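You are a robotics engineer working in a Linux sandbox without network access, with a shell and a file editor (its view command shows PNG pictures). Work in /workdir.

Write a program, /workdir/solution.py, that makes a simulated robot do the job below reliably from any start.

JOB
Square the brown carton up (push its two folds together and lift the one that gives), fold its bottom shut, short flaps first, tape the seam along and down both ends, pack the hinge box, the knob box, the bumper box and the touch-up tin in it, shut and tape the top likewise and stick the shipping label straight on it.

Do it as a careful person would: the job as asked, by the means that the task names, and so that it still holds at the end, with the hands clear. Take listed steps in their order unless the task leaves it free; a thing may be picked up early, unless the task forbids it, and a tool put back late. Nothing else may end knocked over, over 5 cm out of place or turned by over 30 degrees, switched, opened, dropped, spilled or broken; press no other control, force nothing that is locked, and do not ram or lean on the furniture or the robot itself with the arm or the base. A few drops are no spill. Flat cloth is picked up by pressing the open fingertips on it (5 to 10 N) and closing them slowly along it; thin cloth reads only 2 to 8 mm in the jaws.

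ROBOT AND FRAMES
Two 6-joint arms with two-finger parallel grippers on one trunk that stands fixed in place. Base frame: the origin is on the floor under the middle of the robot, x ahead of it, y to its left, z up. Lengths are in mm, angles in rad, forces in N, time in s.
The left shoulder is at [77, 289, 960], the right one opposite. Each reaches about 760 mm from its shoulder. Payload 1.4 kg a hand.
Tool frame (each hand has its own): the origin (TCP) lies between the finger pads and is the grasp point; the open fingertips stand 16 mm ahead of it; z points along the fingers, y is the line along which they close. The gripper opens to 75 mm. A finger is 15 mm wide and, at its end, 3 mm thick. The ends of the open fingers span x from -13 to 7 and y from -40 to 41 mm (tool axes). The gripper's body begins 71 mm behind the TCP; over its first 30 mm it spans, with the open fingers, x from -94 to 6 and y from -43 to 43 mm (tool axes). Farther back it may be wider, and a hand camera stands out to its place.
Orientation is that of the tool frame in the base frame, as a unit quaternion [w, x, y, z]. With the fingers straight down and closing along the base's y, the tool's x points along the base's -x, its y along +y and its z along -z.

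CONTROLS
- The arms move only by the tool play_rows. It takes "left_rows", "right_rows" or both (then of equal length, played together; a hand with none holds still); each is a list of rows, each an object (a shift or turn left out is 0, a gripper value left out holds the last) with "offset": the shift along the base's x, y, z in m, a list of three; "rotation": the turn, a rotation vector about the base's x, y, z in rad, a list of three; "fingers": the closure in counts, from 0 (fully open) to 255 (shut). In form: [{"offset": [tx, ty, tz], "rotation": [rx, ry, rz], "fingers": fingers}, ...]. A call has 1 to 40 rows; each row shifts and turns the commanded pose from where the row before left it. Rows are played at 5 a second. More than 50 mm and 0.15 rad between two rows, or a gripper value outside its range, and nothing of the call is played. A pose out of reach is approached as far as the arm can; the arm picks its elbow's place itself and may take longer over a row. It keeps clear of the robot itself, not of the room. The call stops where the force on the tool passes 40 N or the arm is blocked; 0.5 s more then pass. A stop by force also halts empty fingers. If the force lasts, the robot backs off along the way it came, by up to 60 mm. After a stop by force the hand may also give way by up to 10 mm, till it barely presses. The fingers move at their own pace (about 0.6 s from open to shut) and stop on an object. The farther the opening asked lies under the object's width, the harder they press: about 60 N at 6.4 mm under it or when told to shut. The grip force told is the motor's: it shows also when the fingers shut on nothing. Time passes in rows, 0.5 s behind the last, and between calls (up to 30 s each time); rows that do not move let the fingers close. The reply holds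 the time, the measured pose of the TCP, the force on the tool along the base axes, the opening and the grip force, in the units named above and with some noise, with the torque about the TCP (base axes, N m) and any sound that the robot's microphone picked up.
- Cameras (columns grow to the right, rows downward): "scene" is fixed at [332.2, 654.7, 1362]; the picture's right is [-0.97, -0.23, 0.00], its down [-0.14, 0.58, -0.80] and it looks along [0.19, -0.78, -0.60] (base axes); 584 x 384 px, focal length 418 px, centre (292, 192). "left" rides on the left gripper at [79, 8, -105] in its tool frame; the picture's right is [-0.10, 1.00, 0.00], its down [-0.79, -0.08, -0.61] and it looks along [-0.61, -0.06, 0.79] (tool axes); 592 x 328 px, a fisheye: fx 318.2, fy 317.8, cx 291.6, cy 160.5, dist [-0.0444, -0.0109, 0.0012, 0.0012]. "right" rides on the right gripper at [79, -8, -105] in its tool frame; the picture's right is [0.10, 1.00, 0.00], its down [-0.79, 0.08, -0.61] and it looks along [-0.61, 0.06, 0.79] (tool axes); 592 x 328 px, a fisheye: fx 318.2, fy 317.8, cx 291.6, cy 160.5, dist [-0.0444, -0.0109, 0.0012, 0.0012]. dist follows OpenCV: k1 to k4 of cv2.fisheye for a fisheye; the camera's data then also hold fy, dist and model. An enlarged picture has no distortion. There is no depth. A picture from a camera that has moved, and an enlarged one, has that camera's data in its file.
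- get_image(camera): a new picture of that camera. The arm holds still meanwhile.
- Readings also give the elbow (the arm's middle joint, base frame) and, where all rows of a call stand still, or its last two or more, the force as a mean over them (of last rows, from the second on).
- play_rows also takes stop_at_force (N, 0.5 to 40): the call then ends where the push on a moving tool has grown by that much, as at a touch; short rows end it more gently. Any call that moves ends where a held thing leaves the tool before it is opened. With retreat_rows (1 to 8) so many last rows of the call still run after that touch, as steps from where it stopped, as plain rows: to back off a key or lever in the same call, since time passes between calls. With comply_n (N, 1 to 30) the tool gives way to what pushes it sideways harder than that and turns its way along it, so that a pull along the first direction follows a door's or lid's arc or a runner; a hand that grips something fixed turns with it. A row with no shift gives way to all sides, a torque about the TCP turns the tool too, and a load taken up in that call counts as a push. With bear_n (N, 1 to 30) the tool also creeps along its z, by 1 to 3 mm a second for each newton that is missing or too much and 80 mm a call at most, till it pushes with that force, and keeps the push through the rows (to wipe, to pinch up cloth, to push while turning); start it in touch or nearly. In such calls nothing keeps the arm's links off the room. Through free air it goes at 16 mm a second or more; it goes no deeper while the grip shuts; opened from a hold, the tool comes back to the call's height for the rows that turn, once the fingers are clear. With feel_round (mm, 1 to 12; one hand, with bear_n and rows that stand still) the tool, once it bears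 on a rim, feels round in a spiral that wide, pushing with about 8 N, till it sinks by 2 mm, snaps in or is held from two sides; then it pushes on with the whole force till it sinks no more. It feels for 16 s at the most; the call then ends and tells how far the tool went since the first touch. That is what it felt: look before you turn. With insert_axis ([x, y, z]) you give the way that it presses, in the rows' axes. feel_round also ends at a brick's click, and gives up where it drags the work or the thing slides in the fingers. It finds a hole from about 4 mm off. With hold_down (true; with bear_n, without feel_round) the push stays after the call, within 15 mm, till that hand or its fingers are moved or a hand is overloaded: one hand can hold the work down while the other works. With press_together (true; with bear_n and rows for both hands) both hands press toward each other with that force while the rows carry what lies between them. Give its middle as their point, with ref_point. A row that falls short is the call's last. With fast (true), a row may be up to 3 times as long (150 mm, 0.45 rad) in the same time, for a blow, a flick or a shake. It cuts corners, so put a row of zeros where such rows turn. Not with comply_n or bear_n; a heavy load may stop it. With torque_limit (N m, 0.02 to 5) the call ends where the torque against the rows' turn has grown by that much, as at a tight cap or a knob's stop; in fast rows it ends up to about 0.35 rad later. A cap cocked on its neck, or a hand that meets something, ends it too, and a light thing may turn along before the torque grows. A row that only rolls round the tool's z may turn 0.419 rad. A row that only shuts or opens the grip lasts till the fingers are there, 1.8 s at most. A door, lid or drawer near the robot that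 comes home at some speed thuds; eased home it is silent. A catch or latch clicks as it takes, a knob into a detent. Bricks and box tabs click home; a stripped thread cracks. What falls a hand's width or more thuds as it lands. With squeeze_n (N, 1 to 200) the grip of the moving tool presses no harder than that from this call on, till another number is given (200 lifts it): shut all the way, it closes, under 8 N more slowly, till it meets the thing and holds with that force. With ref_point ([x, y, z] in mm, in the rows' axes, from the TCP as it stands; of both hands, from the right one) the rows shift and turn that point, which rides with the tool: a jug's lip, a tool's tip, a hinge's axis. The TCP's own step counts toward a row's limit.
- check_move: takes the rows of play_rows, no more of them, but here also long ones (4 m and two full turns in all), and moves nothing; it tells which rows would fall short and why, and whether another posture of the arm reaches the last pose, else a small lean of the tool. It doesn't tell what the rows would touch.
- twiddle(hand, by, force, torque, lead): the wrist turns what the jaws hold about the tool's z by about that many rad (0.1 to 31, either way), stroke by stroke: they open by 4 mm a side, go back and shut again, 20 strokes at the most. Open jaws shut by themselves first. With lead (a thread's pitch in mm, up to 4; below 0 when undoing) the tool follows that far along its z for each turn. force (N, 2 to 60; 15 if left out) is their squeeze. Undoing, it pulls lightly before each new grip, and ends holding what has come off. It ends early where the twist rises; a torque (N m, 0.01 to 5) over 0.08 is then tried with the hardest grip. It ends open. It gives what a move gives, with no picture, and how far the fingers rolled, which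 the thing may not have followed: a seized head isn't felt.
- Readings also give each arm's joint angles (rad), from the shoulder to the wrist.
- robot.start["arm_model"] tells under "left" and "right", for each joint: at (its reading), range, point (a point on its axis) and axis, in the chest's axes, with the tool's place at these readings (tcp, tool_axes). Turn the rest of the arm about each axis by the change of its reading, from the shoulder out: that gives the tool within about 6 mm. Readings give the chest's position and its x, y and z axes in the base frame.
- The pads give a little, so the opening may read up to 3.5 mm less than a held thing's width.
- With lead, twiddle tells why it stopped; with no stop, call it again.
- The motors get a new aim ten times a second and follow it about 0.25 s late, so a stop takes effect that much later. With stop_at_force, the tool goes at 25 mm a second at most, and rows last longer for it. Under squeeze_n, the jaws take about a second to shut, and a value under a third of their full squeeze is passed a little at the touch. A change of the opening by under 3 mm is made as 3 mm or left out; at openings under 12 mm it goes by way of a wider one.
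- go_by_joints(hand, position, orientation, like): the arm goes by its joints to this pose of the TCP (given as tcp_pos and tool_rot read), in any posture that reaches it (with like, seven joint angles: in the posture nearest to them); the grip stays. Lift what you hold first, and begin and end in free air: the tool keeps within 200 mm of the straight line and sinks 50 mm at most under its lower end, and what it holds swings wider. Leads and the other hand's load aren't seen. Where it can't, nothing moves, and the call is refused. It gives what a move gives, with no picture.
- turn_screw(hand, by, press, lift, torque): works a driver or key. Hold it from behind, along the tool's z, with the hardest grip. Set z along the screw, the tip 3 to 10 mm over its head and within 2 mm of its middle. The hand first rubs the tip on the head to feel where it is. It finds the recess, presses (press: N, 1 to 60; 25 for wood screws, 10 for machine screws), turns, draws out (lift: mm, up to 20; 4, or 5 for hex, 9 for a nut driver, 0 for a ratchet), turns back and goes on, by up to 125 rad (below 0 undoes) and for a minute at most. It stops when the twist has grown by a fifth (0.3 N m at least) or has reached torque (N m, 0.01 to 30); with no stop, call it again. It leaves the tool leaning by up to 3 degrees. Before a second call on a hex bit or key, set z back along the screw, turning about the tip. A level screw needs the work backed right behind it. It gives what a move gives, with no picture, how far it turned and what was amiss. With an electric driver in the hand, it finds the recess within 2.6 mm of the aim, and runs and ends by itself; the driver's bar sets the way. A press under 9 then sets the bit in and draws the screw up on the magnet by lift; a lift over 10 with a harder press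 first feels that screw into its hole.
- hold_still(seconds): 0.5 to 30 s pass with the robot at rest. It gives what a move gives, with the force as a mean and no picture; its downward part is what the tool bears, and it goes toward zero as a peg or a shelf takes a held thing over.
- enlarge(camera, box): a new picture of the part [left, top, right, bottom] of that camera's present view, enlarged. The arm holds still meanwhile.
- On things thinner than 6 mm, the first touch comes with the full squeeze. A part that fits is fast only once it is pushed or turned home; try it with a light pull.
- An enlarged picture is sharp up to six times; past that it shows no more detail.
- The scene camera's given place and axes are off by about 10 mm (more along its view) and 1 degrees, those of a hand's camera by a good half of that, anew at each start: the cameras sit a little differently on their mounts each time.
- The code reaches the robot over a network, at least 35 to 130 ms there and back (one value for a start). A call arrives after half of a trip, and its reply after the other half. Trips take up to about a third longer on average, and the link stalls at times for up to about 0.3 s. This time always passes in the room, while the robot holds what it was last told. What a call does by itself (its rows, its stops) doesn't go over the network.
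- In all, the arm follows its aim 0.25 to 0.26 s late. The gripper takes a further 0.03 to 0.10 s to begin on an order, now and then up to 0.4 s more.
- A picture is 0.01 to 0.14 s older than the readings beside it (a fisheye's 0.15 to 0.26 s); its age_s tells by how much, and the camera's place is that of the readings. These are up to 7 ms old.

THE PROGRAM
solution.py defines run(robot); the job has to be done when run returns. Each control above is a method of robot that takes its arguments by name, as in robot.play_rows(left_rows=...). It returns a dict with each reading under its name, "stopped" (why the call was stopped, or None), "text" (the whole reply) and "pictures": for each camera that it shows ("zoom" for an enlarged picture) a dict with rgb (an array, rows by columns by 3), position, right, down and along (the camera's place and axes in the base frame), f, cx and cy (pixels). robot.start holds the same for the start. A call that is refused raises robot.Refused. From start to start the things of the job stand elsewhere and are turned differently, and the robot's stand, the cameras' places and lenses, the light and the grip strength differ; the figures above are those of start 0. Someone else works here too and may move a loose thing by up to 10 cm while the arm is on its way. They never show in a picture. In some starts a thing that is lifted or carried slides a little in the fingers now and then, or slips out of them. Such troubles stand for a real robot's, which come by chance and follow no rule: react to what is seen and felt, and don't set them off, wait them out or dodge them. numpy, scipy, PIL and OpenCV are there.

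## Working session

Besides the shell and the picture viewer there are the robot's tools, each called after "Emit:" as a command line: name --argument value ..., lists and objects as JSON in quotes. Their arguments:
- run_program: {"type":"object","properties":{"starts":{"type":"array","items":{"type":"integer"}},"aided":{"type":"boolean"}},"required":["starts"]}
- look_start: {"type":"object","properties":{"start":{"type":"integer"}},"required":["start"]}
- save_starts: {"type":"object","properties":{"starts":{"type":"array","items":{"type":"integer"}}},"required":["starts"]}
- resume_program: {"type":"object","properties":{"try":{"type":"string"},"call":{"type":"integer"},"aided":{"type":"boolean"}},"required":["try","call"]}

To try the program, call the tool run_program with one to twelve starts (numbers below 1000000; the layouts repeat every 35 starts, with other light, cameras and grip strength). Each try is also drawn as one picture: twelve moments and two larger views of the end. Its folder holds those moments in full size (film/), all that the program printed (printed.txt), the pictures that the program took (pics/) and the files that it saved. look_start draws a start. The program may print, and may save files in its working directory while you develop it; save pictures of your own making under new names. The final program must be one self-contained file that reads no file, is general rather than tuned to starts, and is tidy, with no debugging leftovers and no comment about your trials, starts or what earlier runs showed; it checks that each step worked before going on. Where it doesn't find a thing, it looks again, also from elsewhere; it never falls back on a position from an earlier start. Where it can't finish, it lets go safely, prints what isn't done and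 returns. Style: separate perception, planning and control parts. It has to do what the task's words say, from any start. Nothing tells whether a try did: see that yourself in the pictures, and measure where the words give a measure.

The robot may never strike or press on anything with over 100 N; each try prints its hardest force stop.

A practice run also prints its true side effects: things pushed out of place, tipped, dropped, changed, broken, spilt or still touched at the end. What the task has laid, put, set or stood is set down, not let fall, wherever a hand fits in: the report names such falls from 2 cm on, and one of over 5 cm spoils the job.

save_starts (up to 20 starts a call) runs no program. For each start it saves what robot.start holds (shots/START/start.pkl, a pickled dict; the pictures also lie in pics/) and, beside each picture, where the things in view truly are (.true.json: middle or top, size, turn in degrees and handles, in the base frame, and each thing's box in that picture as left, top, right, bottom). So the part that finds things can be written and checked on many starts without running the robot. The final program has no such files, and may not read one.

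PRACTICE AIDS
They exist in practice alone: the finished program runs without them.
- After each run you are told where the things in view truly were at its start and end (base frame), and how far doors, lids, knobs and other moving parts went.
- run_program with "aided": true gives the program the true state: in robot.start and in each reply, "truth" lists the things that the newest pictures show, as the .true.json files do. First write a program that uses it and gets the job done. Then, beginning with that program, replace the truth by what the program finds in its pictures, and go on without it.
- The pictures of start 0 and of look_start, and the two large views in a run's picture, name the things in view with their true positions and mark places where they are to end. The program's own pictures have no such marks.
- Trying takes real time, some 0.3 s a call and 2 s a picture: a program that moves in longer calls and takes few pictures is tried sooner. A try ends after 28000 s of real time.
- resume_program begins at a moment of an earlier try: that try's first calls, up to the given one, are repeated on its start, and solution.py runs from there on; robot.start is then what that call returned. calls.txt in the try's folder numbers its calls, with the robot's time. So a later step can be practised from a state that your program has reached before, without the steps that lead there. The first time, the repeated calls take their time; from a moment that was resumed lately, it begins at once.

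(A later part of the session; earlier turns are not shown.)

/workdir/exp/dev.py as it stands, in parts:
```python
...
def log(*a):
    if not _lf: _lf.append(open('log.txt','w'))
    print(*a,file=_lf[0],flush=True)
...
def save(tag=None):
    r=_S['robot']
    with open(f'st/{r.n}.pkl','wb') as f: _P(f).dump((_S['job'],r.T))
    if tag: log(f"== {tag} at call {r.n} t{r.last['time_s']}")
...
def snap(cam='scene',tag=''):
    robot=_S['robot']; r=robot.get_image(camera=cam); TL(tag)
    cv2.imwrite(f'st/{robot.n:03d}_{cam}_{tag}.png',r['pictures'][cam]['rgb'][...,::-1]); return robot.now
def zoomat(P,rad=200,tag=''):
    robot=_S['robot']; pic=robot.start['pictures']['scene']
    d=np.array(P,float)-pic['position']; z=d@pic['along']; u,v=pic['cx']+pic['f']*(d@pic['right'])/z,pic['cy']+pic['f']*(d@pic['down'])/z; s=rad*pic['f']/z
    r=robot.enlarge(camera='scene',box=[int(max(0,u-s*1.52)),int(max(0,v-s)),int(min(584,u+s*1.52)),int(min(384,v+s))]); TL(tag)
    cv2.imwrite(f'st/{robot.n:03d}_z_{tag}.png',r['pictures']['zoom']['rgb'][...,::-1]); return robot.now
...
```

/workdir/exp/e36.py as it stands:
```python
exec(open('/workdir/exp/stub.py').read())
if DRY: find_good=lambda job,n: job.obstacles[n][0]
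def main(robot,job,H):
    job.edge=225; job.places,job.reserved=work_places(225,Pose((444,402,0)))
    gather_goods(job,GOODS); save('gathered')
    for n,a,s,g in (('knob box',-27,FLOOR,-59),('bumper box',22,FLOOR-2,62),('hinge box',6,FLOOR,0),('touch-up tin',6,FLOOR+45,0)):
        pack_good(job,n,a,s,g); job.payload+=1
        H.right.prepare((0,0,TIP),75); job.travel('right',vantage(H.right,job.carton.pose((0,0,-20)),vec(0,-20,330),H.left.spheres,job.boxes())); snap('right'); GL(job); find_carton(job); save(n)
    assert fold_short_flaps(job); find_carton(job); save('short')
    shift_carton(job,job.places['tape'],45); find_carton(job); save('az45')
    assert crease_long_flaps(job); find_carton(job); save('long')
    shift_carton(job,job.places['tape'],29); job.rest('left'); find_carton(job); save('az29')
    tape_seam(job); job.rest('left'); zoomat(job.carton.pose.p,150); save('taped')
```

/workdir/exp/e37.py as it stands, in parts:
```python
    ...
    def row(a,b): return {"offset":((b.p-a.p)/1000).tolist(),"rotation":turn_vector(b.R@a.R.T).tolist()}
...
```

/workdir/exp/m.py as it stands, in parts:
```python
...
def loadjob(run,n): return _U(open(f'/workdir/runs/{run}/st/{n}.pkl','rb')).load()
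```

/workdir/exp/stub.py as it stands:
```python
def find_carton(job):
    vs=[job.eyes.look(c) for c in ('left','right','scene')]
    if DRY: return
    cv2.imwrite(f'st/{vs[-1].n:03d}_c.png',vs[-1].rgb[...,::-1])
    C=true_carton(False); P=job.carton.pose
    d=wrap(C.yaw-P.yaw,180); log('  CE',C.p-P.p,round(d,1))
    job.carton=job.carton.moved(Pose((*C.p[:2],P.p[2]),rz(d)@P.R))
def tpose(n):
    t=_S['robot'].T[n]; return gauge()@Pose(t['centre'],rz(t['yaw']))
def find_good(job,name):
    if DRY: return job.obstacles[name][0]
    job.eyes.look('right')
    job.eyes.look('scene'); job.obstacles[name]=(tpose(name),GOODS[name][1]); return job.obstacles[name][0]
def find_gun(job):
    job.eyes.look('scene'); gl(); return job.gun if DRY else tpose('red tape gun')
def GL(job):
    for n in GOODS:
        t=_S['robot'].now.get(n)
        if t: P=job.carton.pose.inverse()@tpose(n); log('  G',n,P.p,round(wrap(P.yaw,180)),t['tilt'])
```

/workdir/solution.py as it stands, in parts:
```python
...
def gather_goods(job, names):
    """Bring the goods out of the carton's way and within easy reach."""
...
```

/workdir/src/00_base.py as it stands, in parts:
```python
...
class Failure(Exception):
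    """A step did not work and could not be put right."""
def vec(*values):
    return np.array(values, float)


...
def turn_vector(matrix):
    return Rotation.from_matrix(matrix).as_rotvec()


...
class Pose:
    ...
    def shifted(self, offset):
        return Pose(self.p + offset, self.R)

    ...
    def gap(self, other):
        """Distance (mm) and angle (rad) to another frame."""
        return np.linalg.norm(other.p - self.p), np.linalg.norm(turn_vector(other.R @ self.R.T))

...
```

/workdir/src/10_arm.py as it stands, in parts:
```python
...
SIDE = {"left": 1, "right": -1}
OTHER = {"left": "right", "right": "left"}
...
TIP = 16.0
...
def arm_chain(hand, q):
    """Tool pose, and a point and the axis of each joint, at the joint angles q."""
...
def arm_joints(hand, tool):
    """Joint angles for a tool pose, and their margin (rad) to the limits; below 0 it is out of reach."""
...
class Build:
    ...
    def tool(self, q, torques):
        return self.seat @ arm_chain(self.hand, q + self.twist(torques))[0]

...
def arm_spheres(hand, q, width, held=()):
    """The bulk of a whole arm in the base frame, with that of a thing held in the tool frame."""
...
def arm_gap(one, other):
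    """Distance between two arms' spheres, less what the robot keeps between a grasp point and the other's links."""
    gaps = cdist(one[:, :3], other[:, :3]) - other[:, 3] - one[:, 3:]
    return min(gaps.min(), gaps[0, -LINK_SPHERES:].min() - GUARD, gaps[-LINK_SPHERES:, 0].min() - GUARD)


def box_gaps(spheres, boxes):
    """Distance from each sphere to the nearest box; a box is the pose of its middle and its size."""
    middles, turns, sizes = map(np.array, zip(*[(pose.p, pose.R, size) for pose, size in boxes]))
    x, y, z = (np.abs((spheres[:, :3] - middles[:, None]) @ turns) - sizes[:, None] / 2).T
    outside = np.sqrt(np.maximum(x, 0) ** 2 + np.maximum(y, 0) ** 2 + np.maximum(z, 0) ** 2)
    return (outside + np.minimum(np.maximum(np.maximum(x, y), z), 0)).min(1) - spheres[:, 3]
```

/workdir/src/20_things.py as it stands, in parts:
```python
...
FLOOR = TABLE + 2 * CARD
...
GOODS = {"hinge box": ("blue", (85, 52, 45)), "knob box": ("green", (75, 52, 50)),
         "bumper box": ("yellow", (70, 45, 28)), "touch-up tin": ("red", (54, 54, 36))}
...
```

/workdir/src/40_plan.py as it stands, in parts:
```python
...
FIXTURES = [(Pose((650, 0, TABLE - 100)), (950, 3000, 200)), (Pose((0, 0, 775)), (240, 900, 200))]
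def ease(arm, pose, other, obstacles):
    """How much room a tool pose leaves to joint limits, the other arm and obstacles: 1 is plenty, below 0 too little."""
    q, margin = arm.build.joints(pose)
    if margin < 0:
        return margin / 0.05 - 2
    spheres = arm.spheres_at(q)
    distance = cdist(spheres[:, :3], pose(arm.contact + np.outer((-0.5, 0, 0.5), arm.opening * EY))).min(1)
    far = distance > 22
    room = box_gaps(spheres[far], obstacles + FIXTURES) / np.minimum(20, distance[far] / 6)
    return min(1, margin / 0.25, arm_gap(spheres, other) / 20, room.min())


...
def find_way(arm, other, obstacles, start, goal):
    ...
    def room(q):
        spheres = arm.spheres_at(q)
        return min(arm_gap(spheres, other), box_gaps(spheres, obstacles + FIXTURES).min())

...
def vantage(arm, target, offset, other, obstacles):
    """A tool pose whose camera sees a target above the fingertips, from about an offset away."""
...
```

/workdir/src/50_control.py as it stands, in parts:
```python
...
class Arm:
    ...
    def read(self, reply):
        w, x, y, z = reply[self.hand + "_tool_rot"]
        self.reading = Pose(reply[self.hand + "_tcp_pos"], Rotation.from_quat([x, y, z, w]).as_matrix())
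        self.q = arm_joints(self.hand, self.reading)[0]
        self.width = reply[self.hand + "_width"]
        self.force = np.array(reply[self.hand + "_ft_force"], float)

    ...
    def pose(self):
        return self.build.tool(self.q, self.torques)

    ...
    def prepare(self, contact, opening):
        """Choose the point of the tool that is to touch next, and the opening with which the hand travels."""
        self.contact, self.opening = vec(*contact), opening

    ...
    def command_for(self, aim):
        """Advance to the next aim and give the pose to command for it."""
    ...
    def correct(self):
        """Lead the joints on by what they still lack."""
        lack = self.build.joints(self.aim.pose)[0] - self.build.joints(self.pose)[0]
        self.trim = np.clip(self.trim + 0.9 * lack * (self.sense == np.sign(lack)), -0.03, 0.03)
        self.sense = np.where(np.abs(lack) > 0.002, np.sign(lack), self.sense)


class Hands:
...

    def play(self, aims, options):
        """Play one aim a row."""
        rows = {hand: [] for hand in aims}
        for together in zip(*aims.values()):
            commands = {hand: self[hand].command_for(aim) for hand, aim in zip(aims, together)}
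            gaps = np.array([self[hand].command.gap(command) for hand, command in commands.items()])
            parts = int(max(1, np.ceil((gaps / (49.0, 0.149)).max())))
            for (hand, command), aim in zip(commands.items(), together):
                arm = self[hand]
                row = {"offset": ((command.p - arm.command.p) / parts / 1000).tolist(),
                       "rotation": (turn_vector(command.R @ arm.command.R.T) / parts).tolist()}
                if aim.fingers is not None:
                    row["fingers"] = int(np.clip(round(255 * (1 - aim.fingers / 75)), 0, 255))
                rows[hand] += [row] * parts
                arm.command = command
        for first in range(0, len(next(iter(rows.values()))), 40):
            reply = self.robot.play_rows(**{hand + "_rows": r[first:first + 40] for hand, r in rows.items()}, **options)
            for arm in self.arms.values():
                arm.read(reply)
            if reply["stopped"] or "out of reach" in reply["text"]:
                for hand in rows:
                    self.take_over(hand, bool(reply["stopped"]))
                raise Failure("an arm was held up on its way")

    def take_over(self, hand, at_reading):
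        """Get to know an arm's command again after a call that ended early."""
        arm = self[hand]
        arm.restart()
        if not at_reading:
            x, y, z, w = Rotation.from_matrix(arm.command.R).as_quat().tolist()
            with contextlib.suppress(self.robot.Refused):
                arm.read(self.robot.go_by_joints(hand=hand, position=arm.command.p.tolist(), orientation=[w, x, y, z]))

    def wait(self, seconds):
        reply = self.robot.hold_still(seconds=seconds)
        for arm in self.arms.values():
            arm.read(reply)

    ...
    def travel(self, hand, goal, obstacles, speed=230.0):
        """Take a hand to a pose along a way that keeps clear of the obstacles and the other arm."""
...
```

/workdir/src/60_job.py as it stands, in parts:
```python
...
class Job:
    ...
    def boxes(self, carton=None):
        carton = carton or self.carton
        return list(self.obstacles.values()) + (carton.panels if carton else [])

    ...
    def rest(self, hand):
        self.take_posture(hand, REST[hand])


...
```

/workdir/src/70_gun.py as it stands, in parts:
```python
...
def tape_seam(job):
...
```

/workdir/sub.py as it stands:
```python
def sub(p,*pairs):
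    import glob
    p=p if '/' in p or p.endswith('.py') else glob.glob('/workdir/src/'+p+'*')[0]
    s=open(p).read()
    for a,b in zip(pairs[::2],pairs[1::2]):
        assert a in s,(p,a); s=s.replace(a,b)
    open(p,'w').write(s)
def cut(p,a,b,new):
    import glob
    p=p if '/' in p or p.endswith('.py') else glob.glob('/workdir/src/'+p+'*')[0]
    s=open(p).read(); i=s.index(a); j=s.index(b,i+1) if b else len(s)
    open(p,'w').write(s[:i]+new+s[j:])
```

```bash
cd /workdir && python3 - <<'E'
from sub import *
sub('10','''def box_gaps(''','''def body_gap(tool):
    """How far a tool pose stays outside the room that the robot keeps round its own body."""
    x, _, z = tool((-30, 0, -70))
    return np.hypot(max(x - 120, 0), max(z - 900, 0)) - 137


def box_gaps(''')
sub('40','return min(1, margin / 0.25, arm_gap(spheres, other) / 20, room.min())','return min(1, margin / 0.25, arm_gap(spheres, other) / 20, body_gap(pose) / 15, room.min())',
'return min(arm_gap(spheres, other), box_gaps(spheres, obstacles + FIXTURES).min())','''return min(arm_gap(spheres, other), box_gaps(spheres, obstacles + FIXTURES).min(),
                   body_gap(arm_chain(arm.hand, q)[0]) + 15)''')
sub('exp/e36.py',"gather_goods(job,GOODS); save('gathered')","job.obstacles['hinge box']=(tpose('hinge box').shifted((0,0,0)),GOODS['hinge box'][1])","(('knob box',-27,FLOOR,-59),('bumper box',22,FLOOR-2,62),","(")
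E
./mk e36 054_start8 421
```

```text
  LEAN [-2.9  0.3 -4.1  5.8 -2.4  0.1 -0.1 -0.6  0.  -1.8 -5.8 -1.4] [ 1.   1.   1.   1.   1.   1.   0.8  0.3 -0.   1.   1.   1.   1.   1.   1.   0.8 
  LEAN [-2.7  0.9  1.5 -5.2  3.   1.   4.9 -1.5 -4.7  5.9 -7.  -8. ] [1 1 1 1 1 1 1 1 1 1 1 1]
  LEAN [ 0.  -0.6  0.  -0.8  0.   0.   3.8  4.4  6.8  0.   8.9  0. ] [1 1 1 1 1 1 1 1 1 1 1 1 1 1]
  LEAN [-4.8 -8.3  1.2 -4.2 -0.7 -0.5  4.1  0.1  5.9  1.1  6.2  4.3] [1 1 1 1 1 1 1 1 1 1 1 1]
GAPS {} GUARD {}
dry ok, rows 891
```

Emit:
resume_program --try "054_start8" --call 421 --aided true

```text
start 8: the program ran to its end; ended at 1060 s after 173 calls; force stops 0; side effects: parcel back top is still touched; parcel front top is still touched; parcel gun is still touched; parcel gun does not stay where it was left; picture: runs/056_start8/film.png
truly, at the start (base frame, mm): brown carton middle [425.0, 155.0, 742.0], turned -90.0 degrees; hinge box middle [325.0, -199.0, 762.0], turned -158.0 degrees; brown carton inside top [380.0, 155.0, 828.0], turned -90.0 degrees; knob box middle [343.0, -383.0, 765.0], turned -12.0 degrees; bumper box middle [368.0, -297.0, 754.0], turned 104.0 degrees; touch-up tin middle [454.0, -314.0, 758.0], turned -143.0 degrees; shipping label middle [615.0, -260.0, 815.0], turned -90.0 degrees; brown carton front bottom flap middle [331.0, 155.0, 742.0], turned to 0.0 degrees (shut 90.0, open 0.0); brown carton left bottom flap middle [335.0, 190.0, 749.0], turned to 0.0 degrees (shut 90.0, open 0.0); brown carton back bottom flap middle [331.0, -15.0, 752.0], turned to 0.0 degrees (shut 90.0, open 0.0); brown carton left wall middle [425.0, 190.0, 749.0], turned to 2.0 degrees (shut 90.0, open 0.0); brown carton back wall middle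 [425.0, -15.0, 752.0], turned to 178.0 degrees (shut 90.0, open 0.0); brown carton front top flap middle [519.0, 155.0, 742.0], turned to 0.0 degrees (shut 90.0, open 0.0); brown carton left top flap middle [515.0, 190.0, 749.0], turned to 0.0 degrees (shut 90.0, open 0.0); brown carton back top flap middle [519.0, -15.0, 752.0], turned to 0.0 degrees (shut 90.0, open 0.0); red tape gun middle [444.0, 402.0, 769.0], turned 5.0 degrees
truly, at the end (base frame, mm): brown carton middle [460.0, -61.0, 792.0], turned -149.0 degrees; brown carton left top flap middle [485.0, 57.0, 833.0], turned to 98.7 degrees (shut 90.0, open 0.0); brown carton front top flap middle [438.0, -24.0, 844.0], turned to 88.4 degrees (shut 90.0, open 0.0); brown carton back top flap middle [398.0, 54.0, 844.0], turned to 88.5 degrees (shut 90.0, open 0.0); red tape gun middle [248.0, -76.0, 921.0], turned 133.0 degrees; brown carton left wall middle [523.0, 78.0, 792.0], turned to 92.1 degrees (shut 90.0, open 0.0); brown carton right top flap middle [351.0, -27.0, 837.0], turned to 93.4 degrees (shut 90.0, open 0.0); brown carton back wall middle [376.0, 91.0, 792.0], turned to 87.9 degrees (shut 90.0, open 0.0); brown carton back bottom flap middle [398.0, 54.0, 742.0], turned to 90.0 degrees (shut 90.0, open 0.0); leaflet middle [809.0, 70.0, 873.0], turned -90.0 degrees; label feeder middle [641.0, -260.0, 777.0], turned -90.0 degrees
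truly, parts that move: brown carton front bottom flap turns from 90 (shut) to 0 (open) degrees: 0 at the start, 0 to 90.2 on the way, 90 at the end; brown carton left bottom flap turns from 90 (shut) to 0 (open) degrees: 0 at the start, 0 to 90.8 on the way, 89.7 at the end; brown carton back bottom flap turns from 90 (shut) to 0 (open) degrees: 0 at the start, 0 to 90.1 on the way, 90 at the end; brown carton left wall turns from 90 (shut) to 0 (open) degrees: 2 at the start, 2 to 92.1 on the way, 92.1 at the end; brown carton back wall turns from 90 (shut) to 0 (open) degrees: 178 at the start, 87.9 to 178 on the way, 87.9 at the end; brown carton front top flap turns from 90 (shut) to 0 (open) degrees: 0 at the start, 0 to 90.4 on the way, 88.4 at the end; brown carton left top flap turns from 90 (shut) to 0 (open) degrees: 0 at the start, 0 to 162.7 on the way, 98.7 at the end; brown carton back top flap turns from 90 (shut) to 0 (open) degrees: 0 at the start, 0 to 90.5 on the way, 88.5 at the end
```

```bash
cd /workdir && W=130 ./last 'STOP|TEXT|==|ERR|  CE|Fail|  G |FOLD|HOLD|  R |MOVE' 4 0.6
```

```text
runs/056_start8/
  G hinge box [  1.9  -8.7 -22.6] 0 0
  G knob box [  2.4 -64.7 -22.6] 0 3
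  G bumper box [  3.4  32.1 -26.6] 0 90
  G touch-up tin [-320.3   95.7  -34.6] -77 0
  CE [ 4.4  4.3 -0.3] 0.6
== hinge box at call 458 t814.5
  MOVE touch-up tin relocation [ 267. -428.  758.] 0
  G hinge box [ -0.2  -2.9 -23.6] 0 0
  G knob box [ -0.3 -58.9 -22.6] 0 3
  G bumper box [  1.8  37.9 -26.6] 0 90
  G touch-up tin [-0.7  8.2 17.4] 0 0
  CE [ 0.   0.  -0.3] 0.0
== touch-up tin at call 519 t898.0
  FOLD {1: np.float64(160.0403385618945), 3: np.float64(148.01946770259585)}
  CE [-0.1 -0.  -0.3] -0.0
== short at call 533 t936.1
  CE [-0.8 -3.5 -0.3] 6.1
== az45 at call 546 t960.9
  FOLD {2: np.float64(89.57952492503013), 0: np.float64(86.95491187883374)}
  CE [ 0.  -0.  -0.5] 0.0
== long at call 560 t994.1
  CE [-1.1 -1.3 -0.3] 3.1
== az29 at call 575 t1022.5
  HOLD [42.8  1.3  1.8]
  R [-136.2    9.2  -58.9] [-0.3  1.4  1.7]
  STOP 594 stopped in row 2 (left hand): the arm was blocked; the commanded pose is now the measured one
  TEXT 594 stopped in row 2 (left hand): the arm was blocked; the commanded pose is now the measured one
ERROR   tape_seam(job); job.rest('left'); zoomat(job.carton.pose.p,150); save('taped')
    raise Failure("an arm was held up on its way")
<run_path>.Failure: an arm was held up on its way
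```

View /workdir/v/a.png

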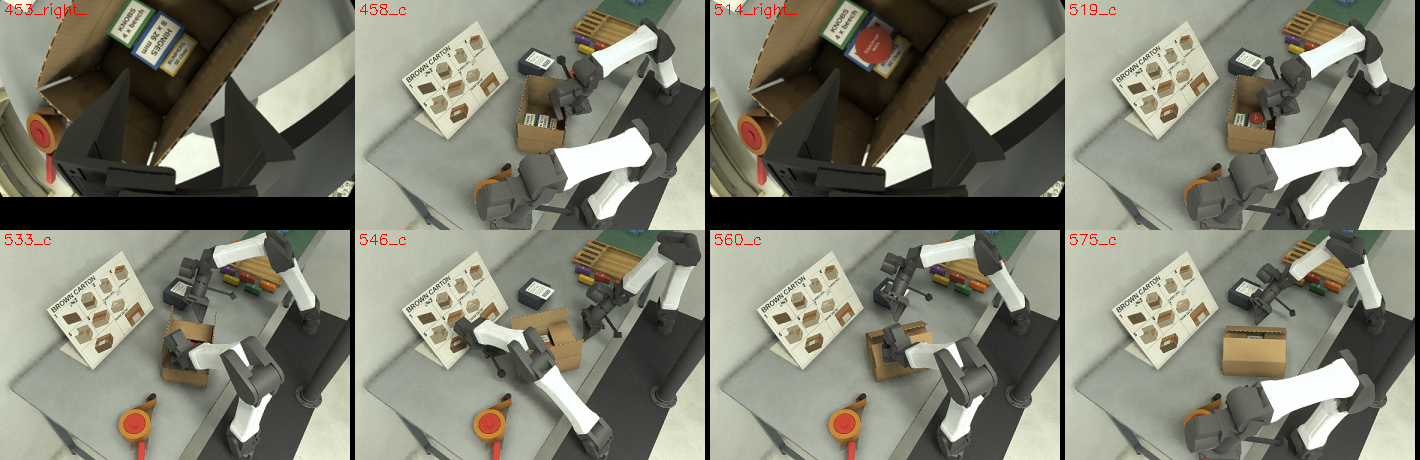

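```bash
cd /workdir && grep -E '^#(44[0-9]|58[5-9]|59[0-9])' runs/056_start8/log.txt | cut -c1-150; tail -3 runs/056_start8/calls.txt | cut -c1-400; ls runs/056_start8/film
```

```text
#440 t790.9 r aim [404.9  23.6 860. ] err [-4.3 -4.  -3.8] [-0.6  0.8  0. ] P [-0.2  0.1  1.4] w 51.9
#441 t791.9 r aim [404.9  23.6 860. ] err [-5.8 -2.7 -5.9] [-0.9  1.   0.3] P [-0.1  0.   1.7] w 51.9
#442 t793.5 r aim [404.9  23.6 815. ] err [-5.8 -1.3 -5.9] [-0.7  1.  -0.1] P [ 0.1 -0.2  2.8] w 51.9
#443 t794.8 r aim [404.9  23.6 788.4] err [-9.9 -5.8  6.8] [-0.7  2.1 -0.1] P [ 1.2  1.4 -2. ] w 51.9
#445 t796.9 r aim [404.9  23.6 788.4] err [-6.  -2.3  8.3] [-0.4  1.3 -0.1] P [ 2.1  2.2 -4.7] w 51.9
#446 t797.9 r aim [404.9  23.6 788.4] err [9.9 6.8 6.4] [ 1.4 -2.3 -0.1] P [ 0.5  0.9 -3.7] w 51.9
#447 t798.9 r aim [404.9  23.6 788.4] err [9.5 6.9 4.2] [ 1.4 -2.3  0.1] P [ 0.3  0.9 -4.4] w 51.9
#448 t800.0 r aim [404.9  23.6 776.4] err [ 9.5  7.7 16.3] [ 1.4 -2.4  0.1] P [  1.2   2.3 -10.7] w 51.9
#449 t801.2 r aim [404.9  23.6 776.4] err [10.3 10.4 15.6] [ 2.1 -2.7  0.3] P [ 1.1  1.7 -8.4] w 58.6
#585 t1039.2 l aim [327.9 453.4 876. ] err [ 0.  -1.9 -0.7] [-0.4  0.2 -0.2] P [-0.7 -0.1  0.8] w 21.8
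#586 t1042.6 r aim [449.8  44.9 923.1] err [-1.5 -2.4 -5.7] [-0.3  0.9  0.3] P [0.2 0.2 0.1] w 75.1
#588 t1044.7 r aim [449.8  44.9 923.1] err [-1.   3.  -1.7] [0.1 0.  0.7] P [ 0.2  0.1 -0.2] w 75.1
#589 t1045.6 r aim [449.8  44.9 923.1] err [0.1 1.1 1.2] [ 0.  -0.2 -0.3] P [ 0.2  0.3 -0.2] w 75.1
#590 t1049.0 r aim [449.8  44.9 845.1] err [1.7 2.6 1.8] [0.7 0.1 0.2] P [  0.   -0.7 -14. ] w 75.1
#591 t1056.0 l aim [271.3 -67.1 797.1] err [ -1.7  12.4 -10.3] [ 1.8  0.8 -0. ] P [ 1.3 -1.7 -1. ] w 21.8
#592 t1057.6 l aim [295.  -52.2 797.1] err [  0.6  11.3 -10.9] [1.6 0.6 0.1] P [-1.   1.   1.7] w 21.8
592 1057.6 s play_rows
593 1058.7 s hold_still
594 1060.2 s play_rows
00_621s.png
01_690s.png
02_729s.png
03_768s.png
04_815s.png
05_824s.png
06_852s.png
07_856s.png
08_936s.png
09_994s.png
10_1023s.png
11_1060s.png
```

```bash
cd /workdir && python3 - <<'E'
import cv2
im=cv2.imread('runs/056_start8/film.png'); print(im.shape); h=im.shape[0]; cv2.imwrite('v/a.png',im[int(h*0.58):])
E
```

```text
(1000, 1280, 3)
```

View /workdir/v/a.png

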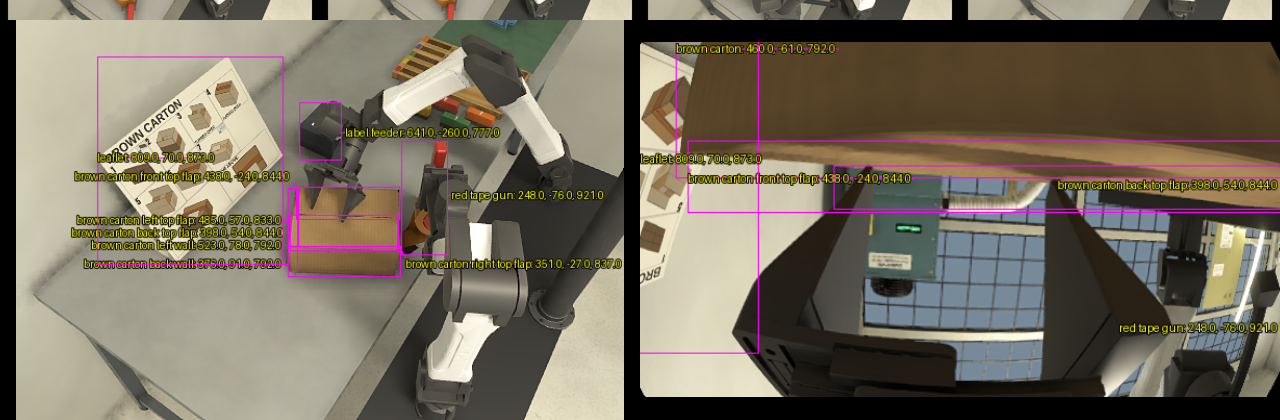

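```bash
cd /workdir && grep -l "was blocked" runs/*/log.txt; grep -h -B2 "STOP.*was blocked" runs/*/log.txt | cut -c1-170; cat > exp/c15.py <<'E'
exec(open('exp/m.py').read())
rows=[]
for run in ('044_start8','045_start8','046_start8','049_start8','056_start8','039_start8'):
    for f in glob.glob(f'runs/{run}/st/[0-9]*.pkl'):
        n=int(f.split('/')[-1][:-4])
        try: job,T=loadjob(run,n)
        except Exception as e: continue
        for h in SIDE:
            a=job.hands[h]; d,an=a.command.gap(a.reading); rows.append([int(run[:3]),n,SIDE[h],d,an,*(arm_joints(h,a.command)[0]-a.q)])
rows=np.array(rows); np.set_printoptions(precision=3)
print(rows[np.argsort(-rows[:,3])[:5]]); print(rows[np.argsort(-rows[:,4])[:5]])
job,T=loadjob('056_start8',592); a=job.hands.left; print(a.command.gap(a.reading),arm_joints('left',a.command)[0]-a.q,a.q,a.sense,a.load)
a.correct(); c=a.command_for(a.aim); print(c.gap(a.reading),c.gap(a.command),arm_joints('left',c)[0]-a.q,a.trim)
E
python3 exp/c15.py
```

```text
runs/043_start8/log.txt
runs/056_start8/log.txt
  T#204  BBF=90 FBF=90 LBF=95 RBF=95 LTF=-0 BW=88 LW=92 RW=92 C=[376.0, 90.0, 876.0] yaw -151.0 tilt 90
== held at call 204 t419.7
  STOP 205 stopped in row 37 (left hand): the arm was blocked; the commanded pose is now the measured one
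--
#592 t1057.6 l aim [295.  -52.2 797.1] err [  0.6  11.3 -10.9] [1.6 0.6 0.1] P [-1.   1.   1.7] w 21.8
  R [-136.2    9.2  -58.9] [-0.3  1.4  1.7]
  STOP 594 stopped in row 2 (left hand): the arm was blocked; the commanded pose is now the measured one
[[ 44.    212.     -1.    107.161   0.393   0.      0.095   0.079   0.187   0.118   0.019]
 [ 44.    215.     -1.    107.097   0.394   0.      0.095   0.079   0.186   0.119   0.023]
 [ 44.    214.     -1.    107.067   0.393   0.      0.096   0.078   0.188   0.118   0.019]
 [ 44.    217.     -1.     99.65    0.348  -0.      0.094   0.072   0.148   0.131   0.013]
 [ 44.    219.     -1.     99.648   0.35    0.      0.094   0.07    0.15    0.131   0.014]]
[[ 44.    215.     -1.    107.097   0.394   0.      0.095   0.079   0.186   0.119   0.023]
 [ 44.    212.     -1.    107.161   0.393   0.      0.095   0.079   0.187   0.118   0.019]
 [ 44.    214.     -1.    107.067   0.393   0.      0.096   0.078   0.188   0.118   0.019]
 [ 44.    220.     -1.     99.648   0.35    0.      0.094   0.07    0.15    0.131   0.014]
 [ 44.    219.     -1.     99.648   0.35    0.      0.094   0.07    0.15    0.131   0.014]]
(np.float64(45.00508491799402), np.float64(0.14589173130069039)) [ 0.004 -0.051 -0.012 -0.079 -0.003  0.022] [ 1.131 -0.032  2.664 -1.117  1.667  0.015] [-1.    -1.     1.     0.595 -1.     1.   ] (array([ 55., -16.,  -3.]), 4.0)
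(np.float64(78.79036938112253), np.float64(0.23963593717018083)) (np.float64(34.130283958258424), np.float64(0.095178672819123)) [ 0.026 -0.058 -0.064 -0.113  0.036  0.025] [ 0.    -0.008  0.     0.     0.     0.003]
```

```bash
cd /workdir && python3 - <<'E'
from sub import *
cut('50','    def play(self','    def take_over','''    def rows_to(self, aims):
        """The rows that take the hands to their next aims; more than one where the commands' lead changes much."""
        steps, parts = {}, 1
        for hand, aim in aims.items():
            arm = self[hand]
            before, way = arm.command, aim.pose.p - arm.aim.pose.p
            arm.command = arm.command_for(aim)
            shift, twist = steps[hand] = arm.command.p - before.p, turn_vector(arm.command.R @ before.R.T)
            parts = max(parts, *np.ceil(np.linalg.norm([shift, twist, shift - way], axis=1) / (49, 0.149, 16)).astype(int))
        rows = {hand: {"offset": (shift / parts / 1000).tolist(), "rotation": (twist / parts).tolist()}
                for hand, (shift, twist) in steps.items()}
        for hand, aim in aims.items():
            if aim.fingers is not None:
                rows[hand]["fingers"] = int(np.clip(round(255 * (1 - aim.fingers / 75)), 0, 255))
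        return [rows] * parts

    def play(self, aims, options):
        """Play one aim a row."""
        rows = [row for together in zip(*aims.values()) for row in self.rows_to(dict(zip(aims, together)))]
        for first in range(0, len(rows), 40):
            reply = self.robot.play_rows(**{hand + "_rows": [row[hand] for row in rows[first:first + 40]] for hand in aims},
                                         **options)
            for arm in self.arms.values():
                arm.read(reply)
            if reply["stopped"] or "out of reach" in reply["text"]:
                for hand in aims:
                    self.take_over(hand, bool(reply["stopped"]))
                raise Failure("an arm was held up on its way")

''')
E
cat > exp/e38.py <<'E'
exec(open('/workdir/exp/stub.py').read())
def main(robot,job,H):
    tape_seam(job); job.rest('left'); zoomat(job.carton.pose.p,150); save('taped')
    for h,s,o in (('right',-124,(-150,-150,200)),('left',124,(200,100,230))):
        H[h].prepare((0,0,TIP),75); job.travel(h,vantage(H[h],job.carton.pose((s,0,20)),job.carton.pose.R@vec(*o),H[OTHER[h]].spheres,job.boxes())); H.wait(0.5); snap(h); job.rest(h)
E
./mk e38 056_start8 575
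```

```text
GAPS {} GUARD {}
dry ok, rows 459
```

Emit:
resume_program --try "056_start8" --call 575 --aided true

```text
start 8: the program ran to its end; ended at 1064 s after 20 calls; force stops 0; side effects: parcel back top is still touched; parcel front top is still touched; parcel gun is still touched; parcel gun does not stay where it was left; picture: runs/057_start8/film.png
truly, at the start (base frame, mm): brown carton middle [425.0, 155.0, 742.0], turned -90.0 degrees; hinge box middle [325.0, -199.0, 762.0], turned -158.0 degrees; brown carton inside top [380.0, 155.0, 828.0], turned -90.0 degrees; knob box middle [343.0, -383.0, 765.0], turned -12.0 degrees; bumper box middle [368.0, -297.0, 754.0], turned 104.0 degrees; touch-up tin middle [454.0, -314.0, 758.0], turned -143.0 degrees; shipping label middle [615.0, -260.0, 815.0], turned -90.0 degrees; brown carton front bottom flap middle [331.0, 155.0, 742.0], turned to 0.0 degrees (shut 90.0, open 0.0); brown carton left bottom flap middle [335.0, 190.0, 749.0], turned to 0.0 degrees (shut 90.0, open 0.0); brown carton back bottom flap middle [331.0, -15.0, 752.0], turned to 0.0 degrees (shut 90.0, open 0.0); brown carton left wall middle [425.0, 190.0, 749.0], turned to 2.0 degrees (shut 90.0, open 0.0); brown carton back wall middle [425.0, -15.0, 752.0], turned to 178.0 degrees (shut 90.0, open 0.0); brown carton front top flap middle [519.0, 155.0, 742.0], turned to 0.0 degrees (shut 90.0, open 0.0); brown carton left top flap middle [515.0, 190.0, 749.0], turned to 0.0 degrees (shut 90.0, open 0.0); brown carton back top flap middle [519.0, -15.0, 752.0], turned to 0.0 degrees (shut 90.0, open 0.0); red tape gun middle [444.0, 402.0, 769.0], turned 5.0 degrees
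truly, at the end (base frame, mm): brown carton middle [460.0, -61.0, 792.0], turned -149.0 degrees; brown carton left top flap middle [485.0, 57.0, 833.0], turned to 98.7 degrees (shut 90.0, open 0.0); brown carton front top flap middle [437.0, -24.0, 844.0], turned to 88.4 degrees (shut 90.0, open 0.0); brown carton back top flap middle [398.0, 55.0, 844.0], turned to 88.5 degrees (shut 90.0, open 0.0); red tape gun middle [249.0, -77.0, 920.0], turned 126.0 degrees; brown carton left wall middle [523.0, 78.0, 792.0], turned to 92.0 degrees (shut 90.0, open 0.0); brown carton right top flap middle [351.0, -26.0, 837.0], turned to 93.3 degrees (shut 90.0, open 0.0); brown carton back wall middle [376.0, 92.0, 792.0], turned to 88.0 degrees (shut 90.0, open 0.0); brown carton back bottom flap middle [398.0, 55.0, 742.0], turned to 90.0 degrees (shut 90.0, open 0.0); leaflet middle [809.0, 70.0, 873.0], turned -90.0 degrees; label feeder middle [641.0, -260.0, 777.0], turned -90.0 degrees
truly, parts that move: brown carton front bottom flap turns from 90 (shut) to 0 (open) degrees: 0 at the start, 0 to 90.2 on the way, 90 at the end; brown carton left bottom flap turns from 90 (shut) to 0 (open) degrees: 0 at the start, 0 to 89.9 on the way, 89.7 at the end; brown carton back bottom flap turns from 90 (shut) to 0 (open) degrees: 0 at the start, 0 to 90 on the way, 90 at the end; brown carton left wall turns from 90 (shut) to 0 (open) degrees: 2 at the start, 2 to 92.1 on the way, 92 at the end; brown carton back wall turns from 90 (shut) to 0 (open) degrees: 178 at the start, 87.9 to 178 on the way, 88 at the end; brown carton front top flap turns from 90 (shut) to 0 (open) degrees: 0 at the start, 0 to 90.4 on the way, 88.4 at the end; brown carton left top flap turns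 from 90 (shut) to 0 (open) degrees: 0 at the start, 0 to 162.7 on the way, 98.7 at the end; brown carton back top flap turns from 90 (shut) to 0 (open) degrees: 0 at the start, 0 to 90.5 on the way, 88.5 at the end
```

```bash
cd /workdir && W=130 ./last 'STOP|TEXT|==|ERR|  CE|Fail|  G |FOLD|HOLD|  R |MOVE' 3 0.8
```

```text
runs/057_start8/
  HOLD [42.7  1.1  1.7]
  R [-139.     9.5  -57.4] [ 0.  -1.4 -0.7]
  STOP 595 stopped in row 3 (left hand): the arm was blocked; the commanded pose is now the measured one
  TEXT 595 stopped in row 3 (left hand): the arm was blocked; the commanded pose is now the measured one
ERROR   tape_seam(job); job.rest('left'); zoomat(job.carton.pose.p,150); save('taped')
    raise Failure("an arm was held up on its way")
<run_path>.Failure: an arm was held up on its way
```

View /workdir/v/a.png

```text
The path /workdir/v/a.png does not exist. Please provide a valid path.
```

```bash
cd /workdir && grep -E '^#(59[0-9])' runs/057_start8/log.txt | cut -c1-150; tail -4 runs/057_start8/calls.txt; cat > exp/c15.py <<'E'
exec(open('exp/m.py').read())
np.set_printoptions(precision=3)
for run,n in (('057_start8',591),('057_start8',592),('057_start8',594),('044_start8',205),('044_start8',206),('044_start8',208),('044_start8',209),('044_start8',212),('044_start8',214)):
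  try: job,T=loadjob(run,n)
  except Exception: continue
  a=job.hands.left; print(n,np.array(a.command.gap(a.reading)),arm_joints('left',a.command)[0]-a.q,a.q,a.command.p,a.reading.p,a.force)
  if n==594: a.correct(); c=a.command_for(a.aim); print('next',np.array(c.gap(a.reading)),np.array(c.gap(a.command)),arm_joints('left',c)[0]-a.q,c.p)
E
python3 exp/c15.py; python3 -c "
import cv2,glob
im=cv2.imread(sorted(glob.glob('runs/057_start8/film/*'))[-1]); cv2.imwrite('v/a.png',cv2.resize(im[60:400,250:600],None,fx=2.2,fy=2.2,interpolation=cv2.INTER_CUBIC))"
```

```text
#590 t1047.9 r aim [449.8  44.9 923.1] err [0.1 0.3 0.7] [-0.1 -0.1  0.2] P [ 0.3  0.4 -0.4] w 75.1
#591 t1052.3 r aim [449.8  44.9 845.1] err [1.7 2.4 1.7] [ 0.9 -0.   0.1] P [ -0.1  -1.  -14.1] w 75.1
#592 t1059.5 l aim [271.3 -67.1 797.1] err [ -1.7  10.9 -10.5] [1.6 0.9 0.1] P [ 0.3 -0.3  0.3] w 21.8
#593 t1061.3 l aim [295.  -52.2 797.1] err [-2.  10.  -9.4] [1.5 0.7 0.1] P [ 0.8 -1.2 -0.7] w 21.8
592 1059.5 s play_rows
593 1061.3 s play_rows
594 1062.4 s hold_still
595 1064.2 s play_rows
591 [26.495  0.076] [ 0.005 -0.052 -0.025  0.013 -0.04   0.009] [-0.644  0.177  2.01   0.869  1.604  1.514] [349.846 458.959 910.059] [338.3 461.  886.3] [ 0.1  0.1 -7.9]
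592 [34.165  0.128] [ 0.018  0.003 -0.014 -0.118 -0.007 -0.014] [ 1.277 -0.008  2.643 -1.116  1.808 -0.012] [ 215.284 -104.72  1039.896] [ 221.5  -97.  1007.2] [0.5 1.4 1.5]
205 [32.552  0.128] [ 0.008  0.007 -0.009 -0.127  0.006 -0.01 ] [ 1.261 -0.282  2.441 -0.643  1.749 -0.016] [ 217.127  -98.221 1128.857] [ 217.8  -93.9 1096.6] [1.4 1.2 0.5]
206 [41.412  0.136] [-0.006 -0.035 -0.016 -0.081 -0.024  0.025] [ 1.113 -0.308  2.46  -0.638  1.638  0.012] [ 251.902  -70.451 1138.158] [ 255.2  -71.8 1096.9] [ 1.3 -6.7 -4.2]
208 [55.931  0.175] [ 0.009  0.006 -0.06  -0.115 -0.012  0.025] [ 1.119 -0.303  2.445 -0.646  1.627  0.016] [ 248.452  -85.358 1158.878] [ 252.   -76.3 1103.8] [-1.   5.3 -5.2]
209 [57.991  0.181] [ 0.011  0.009 -0.066 -0.12   0.023  0.023] [ 1.118 -0.303  2.441 -0.649  1.63   0.02 ] [ 254.204  -83.616 1164.04 ] [ 253.   -76.5 1106.5] [-1.7  5.9 -5.6]
212 [58.271  0.2  ] [-0.027 -0.001 -0.049 -0.12   0.052 -0.082] [ 1.081 -0.299  2.432 -0.651  1.626  0.005] [ 289.495  -60.856 1163.05 ] [ 267.8  -70.3 1109.8] [-6.4  2.  -5.4]
214 [69.496  0.208] [-0.027 -0.043 -0.059 -0.077  0.051 -0.082] [ 1.08  -0.326  2.356 -0.582  1.626  0.003] [ 284.677  -51.48  1205.567] [ 268.5  -70.8 1140.8] [-4.1 -3.8 -8.7]
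```

View /workdir/v/a.png

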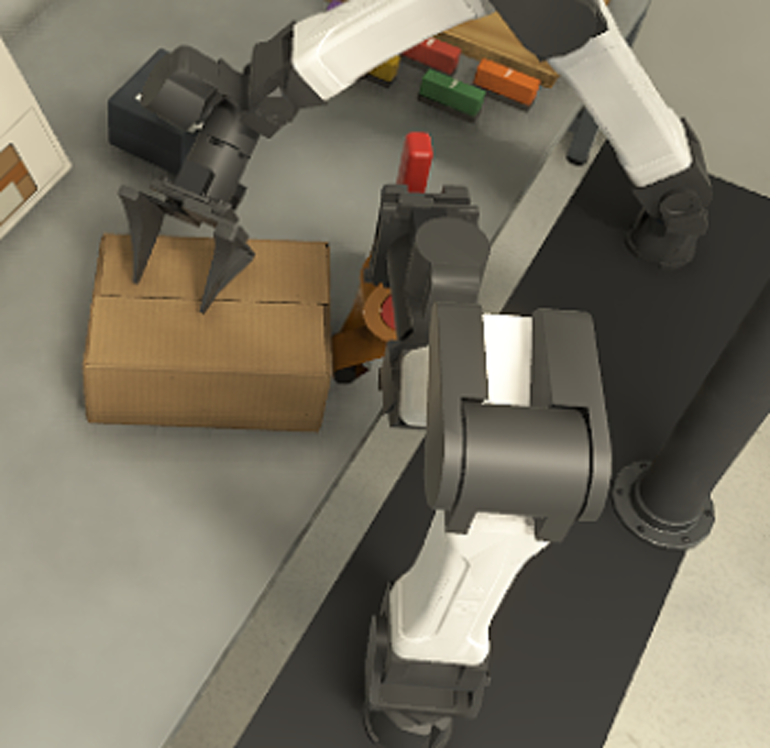

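```bash
cd /workdir && cat > exp/e39.py <<'E'
def main(robot,job,H):
    a=H.left; np.set_printoptions(precision=3)
    def go(dq,n,tag):
        q=arm_joints('left',a.command)[0]; rows=[]; cs=[]
        for k in range(n):
            c=arm_chain('left',q+np.array(dq)*(k+1)/n)[0]; rows.append({"offset":((c.p-a.command.p)/1000).tolist(),"rotation":turn_vector(c.R@a.command.R.T).tolist()}); a.command=c; cs.append(c)
        t=robot.last['time_s']; r=robot.play_rows(left_rows=rows); a.read(r)
        if r['stopped']:
            import re; a.command=cs[int(re.search(r'row (\d+)',r['stopped']).group(1))-1]
        log('X',tag,round(r['time_s']-t,1),np.array(a.command.gap(a.reading)),arm_joints('left',a.command)[0]-a.q,a.reading.p,a.force)
        if r['stopped']: a.command=a.reading
        return r['stopped']
    q0=arm_joints('left',a.command)[0]; a.correct(); dq=arm_joints('left',a.command_for(a.aim))[0]-q0
    for i in range(7):
        if go(dq/6,1,'step'): break
    go((0,0,0,-0.15,0,0),10,'j3')
    go((0,0,-0.1,0,0,0),10,'j2')
    go((0,-0.1,0,0,0,0),10,'j1')
    go((0,0,-0.1,0,0,0),10,'j2')
    go((0,0,-0.1,0,0,0),2,'j2')
E
./mk e39 057_start8 594
```

```text
GAPS {} GUARD {595: 15}
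dry ok, rows 49
```

Emit:
resume_program --try "057_start8" --call 594

```text
start 8: the program ran to its end; ended at 1079 s after 11 calls; force stops 0; side effects: parcel back top is still touched; parcel front top is still touched; parcel gun is still touched; picture: runs/058_start8/film.png
truly, at the start (base frame, mm): brown carton middle [425.0, 155.0, 742.0], turned -90.0 degrees; hinge box middle [325.0, -199.0, 762.0], turned -158.0 degrees; brown carton inside top [380.0, 155.0, 828.0], turned -90.0 degrees; knob box middle [343.0, -383.0, 765.0], turned -12.0 degrees; bumper box middle [368.0, -297.0, 754.0], turned 104.0 degrees; touch-up tin middle [454.0, -314.0, 758.0], turned -143.0 degrees; shipping label middle [615.0, -260.0, 815.0], turned -90.0 degrees; brown carton front bottom flap middle [331.0, 155.0, 742.0], turned to 0.0 degrees (shut 90.0, open 0.0); brown carton left bottom flap middle [335.0, 190.0, 749.0], turned to 0.0 degrees (shut 90.0, open 0.0); brown carton back bottom flap middle [331.0, -15.0, 752.0], turned to 0.0 degrees (shut 90.0, open 0.0); brown carton left wall middle [425.0, 190.0, 749.0], turned to 2.0 degrees (shut 90.0, open 0.0); brown carton back wall middle [425.0, -15.0, 752.0], turned to 178.0 degrees (shut 90.0, open 0.0); brown carton front top flap middle [519.0, 155.0, 742.0], turned to 0.0 degrees (shut 90.0, open 0.0); brown carton left top flap middle [515.0, 190.0, 749.0], turned to 0.0 degrees (shut 90.0, open 0.0); brown carton back top flap middle [519.0, -15.0, 752.0], turned to 0.0 degrees (shut 90.0, open 0.0); red tape gun middle [444.0, 402.0, 769.0], turned 5.0 degrees
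truly, at the end (base frame, mm): brown carton middle [460.0, -61.0, 792.0], turned -149.0 degrees; brown carton left top flap middle [485.0, 57.0, 833.0], turned to 98.7 degrees (shut 90.0, open 0.0); brown carton front top flap middle [438.0, -24.0, 849.0], turned to 82.7 degrees (shut 90.0, open 0.0); brown carton back top flap middle [398.0, 55.0, 849.0], turned to 82.5 degrees (shut 90.0, open 0.0); red tape gun middle [268.0, -112.0, 995.0], turned -64.0 degrees; brown carton left wall middle [523.0, 78.0, 792.0], turned to 92.0 degrees (shut 90.0, open 0.0); brown carton back wall middle [376.0, 92.0, 792.0], turned to 88.0 degrees (shut 90.0, open 0.0); brown carton right top flap middle [351.0, -26.0, 837.0], turned to 93.3 degrees (shut 90.0, open 0.0); brown carton back bottom flap middle [398.0, 55.0, 742.0], turned to 90.0 degrees (shut 90.0, open 0.0); leaflet middle [809.0, 70.0, 873.0], turned -90.0 degrees; label feeder middle [641.0, -260.0, 777.0], turned -90.0 degrees
truly, parts that move: brown carton front bottom flap turns from 90 (shut) to 0 (open) degrees: 0 at the start, 0 to 90 on the way, 90 at the end; brown carton left bottom flap turns from 90 (shut) to 0 (open) degrees: 0 at the start, 0 to 0 on the way, 0 at the end; brown carton back bottom flap turns from 90 (shut) to 0 (open) degrees: 0 at the start, 0 to 90 on the way, 90 at the end; brown carton left wall turns from 90 (shut) to 0 (open) degrees: 2 at the start, 2 to 92.1 on the way, 92 at the end; brown carton back wall turns from 90 (shut) to 0 (open) degrees: 178 at the start, 87.9 to 178 on the way, 88 at the end; brown carton front top flap turns from 90 (shut) to 0 (open) degrees: 0 at the start, 0 to 90.3 on the way, 82.7 at the end; brown carton left top flap turns from 90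 (shut) to 0 (open) degrees: 0 at the start, 0 to 98.7 on the way, 98.7 at the end; brown carton back top flap turns from 90 (shut) to 0 (open) degrees: 0 at the start, 0 to 90.5 on the way, 82.5 at the end
```

```bash
cd /workdir && W=170 ./last 'STOP|X |ERR' 3 0.8
```

```text
runs/058_start8/
X step 0.8 [44.815  0.148] [ 0.003 -0.035 -0.021 -0.089 -0.002  0.019] [ 253.   -77.9 1013.9] [ 1.  -5.1 -7.6]
X step 0.8 [49.697  0.162] [ 0.006 -0.035 -0.029 -0.095  0.005  0.018] [ 252.7  -78.1 1014.2] [ 1.7 -4.4 -8.3]
X step 0.8 [54.748  0.176] [ 0.006 -0.036 -0.036 -0.101  0.008  0.018] [ 252.   -78.8 1014.3] [ 1.6 -1.6 -8.7]
X step 0.7 [59.674  0.188] [ 0.011 -0.038 -0.046 -0.101  0.017  0.019] [ 252.2  -78.8 1014.6] [-0.4 -1.5 -9.2]
X step 0.8 [63.965  0.201] [ 0.013 -0.036 -0.052 -0.11   0.021  0.018] [ 252.1  -79.2 1015.5] [-0.6  0.  -8.7]
  STOP 600 stopped in row 1 (left hand): the arm was blocked; the commanded pose is now the measured one
X step 1.3 [81.29   0.269] [ 0.018 -0.039 -0.053 -0.174  0.025  0.015] [ 252.5  -78.6 1003.4] [-0.4  0.7 -1.2]
X j3 2.6 [21.645  0.081] [-0.001 -0.013 -0.001 -0.067 -0.004  0.008] [ 254.1  -81.2 1018.1] [0.1 2.3 0.6]
X j2 2.6 [34.14   0.107] [ 0.002 -0.018 -0.028 -0.06  -0.001  0.011] [ 261.   -93.8 1048.5] [-2.3  4.8 -3.4]
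  STOP 603 stopped in row 10 (left hand): the arm was blocked; the commanded pose is now the measured one
X j1 3.0 [71.061  0.219] [ 0.003 -0.074 -0.025 -0.117  0.002  0.011] [ 259.3  -90.4 1053.7] [ 0.2  0.5 -1.2]
X j2 2.7 [27.19   0.074] [ 0.002 -0.007 -0.038 -0.028  0.001  0.006] [ 264.7  -99.5 1071.3] [-1.4  4.8 -5.7]
X j2 0.8 [67.664  0.16 ] [ 0.002 -0.008 -0.124 -0.027  0.001  0.007] [ 265.5 -101.5 1077.3] [-1.2  6.  -3.8]
```

```bash
cd /workdir && cat > exp/c15.py <<'E'
exec(open('exp/m.py').read())
np.set_printoptions(precision=0)
def rep(tag,cl,cr,wl=22,wr=75):
    ql,qr=arm_joints('left',cl)[0],arm_joints('right',cr)[0]; _,P,_=arm_chain('right',qr); _,L,_=arm_chain('left',ql)
    segs=[np.linspace(a,b,30) for a,b in ((P[1],P[2]),(P[2],P[3]),(P[3],P[4]))]
    print(tag,cl.p,np.array([cdist([cl.p],s).min() for s in segs]),round(arm_gap(arm_spheres('left',ql,wl),arm_spheres('right',qr,wr))),L[3],L[4],cl((90,0,-118)))
job,T=loadjob('057_start8',594); a=job.hands.left; r=job.hands.right
def at(p,dq):
    from scipy.optimize import least_squares
    q=a.q.copy(); x=least_squares(lambda x: np.r_[arm_chain('left',q+np.r_[x,0,0])[0].p-p,x*(1,300,1,30)],np.zeros(4)).x
    return arm_chain('left',q+np.r_[x,0,0]+dq)[0]
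rep('594',a.command,r.command)
rep('step1',at((253,-77.9,1013.9),(0.003,-0.035,-0.021,-0.089,-0.002,0.019)),r.command)
rep('step5',at((252.1,-79.2,1015.5),(0.013,-0.036,-0.052,-0.11,0.021,0.018)),r.command)
rep('j2 ok',at((261,-93.8,1048.5),(0.002,-0.018,-0.028,-0.06,0,0)),r.reading)
rep('j1 blk',at((259.3,-90.4,1053.7),(0.003,-0.074,-0.025,-0.117,0,0)),r.reading)
rep('j2 ok',at((264.7,-99.5,1071.3),(0.002,-0.007,-0.038,-0.028,0,0)),r.reading)
rep('j2 held',at((265.5,-101.5,1077.3),(0.002,-0.008,-0.124,-0.027,0,0)),r.reading)
for run,ns in (('044_start8',range(205,221)),('057_start8',(592,593))):
  for n in ns:
    try: job,T=loadjob(run,n)
    except Exception: continue
    rep(n,job.hands.left.command,job.hands.right.command); print('     ',job.hands.left.force,job.hands.left.push,job.hands.right.force,job.hands.right.push)
E
python3 exp/c15.py
```

```text
Traceback (most recent call last):
  File "/workdir/exp/c15.py", line 7, in <module>
    job,T=loadjob('057_start8',594); a=job.hands.left; r=job.hands.right
          ~~~~~~~^^^^^^^^^^^^^^^^^^
  File "<string>", line 18, in loadjob
FileNotFoundError: [Errno 2] No such file or directory: '/workdir/runs/057_start8/st/594.pkl'
```

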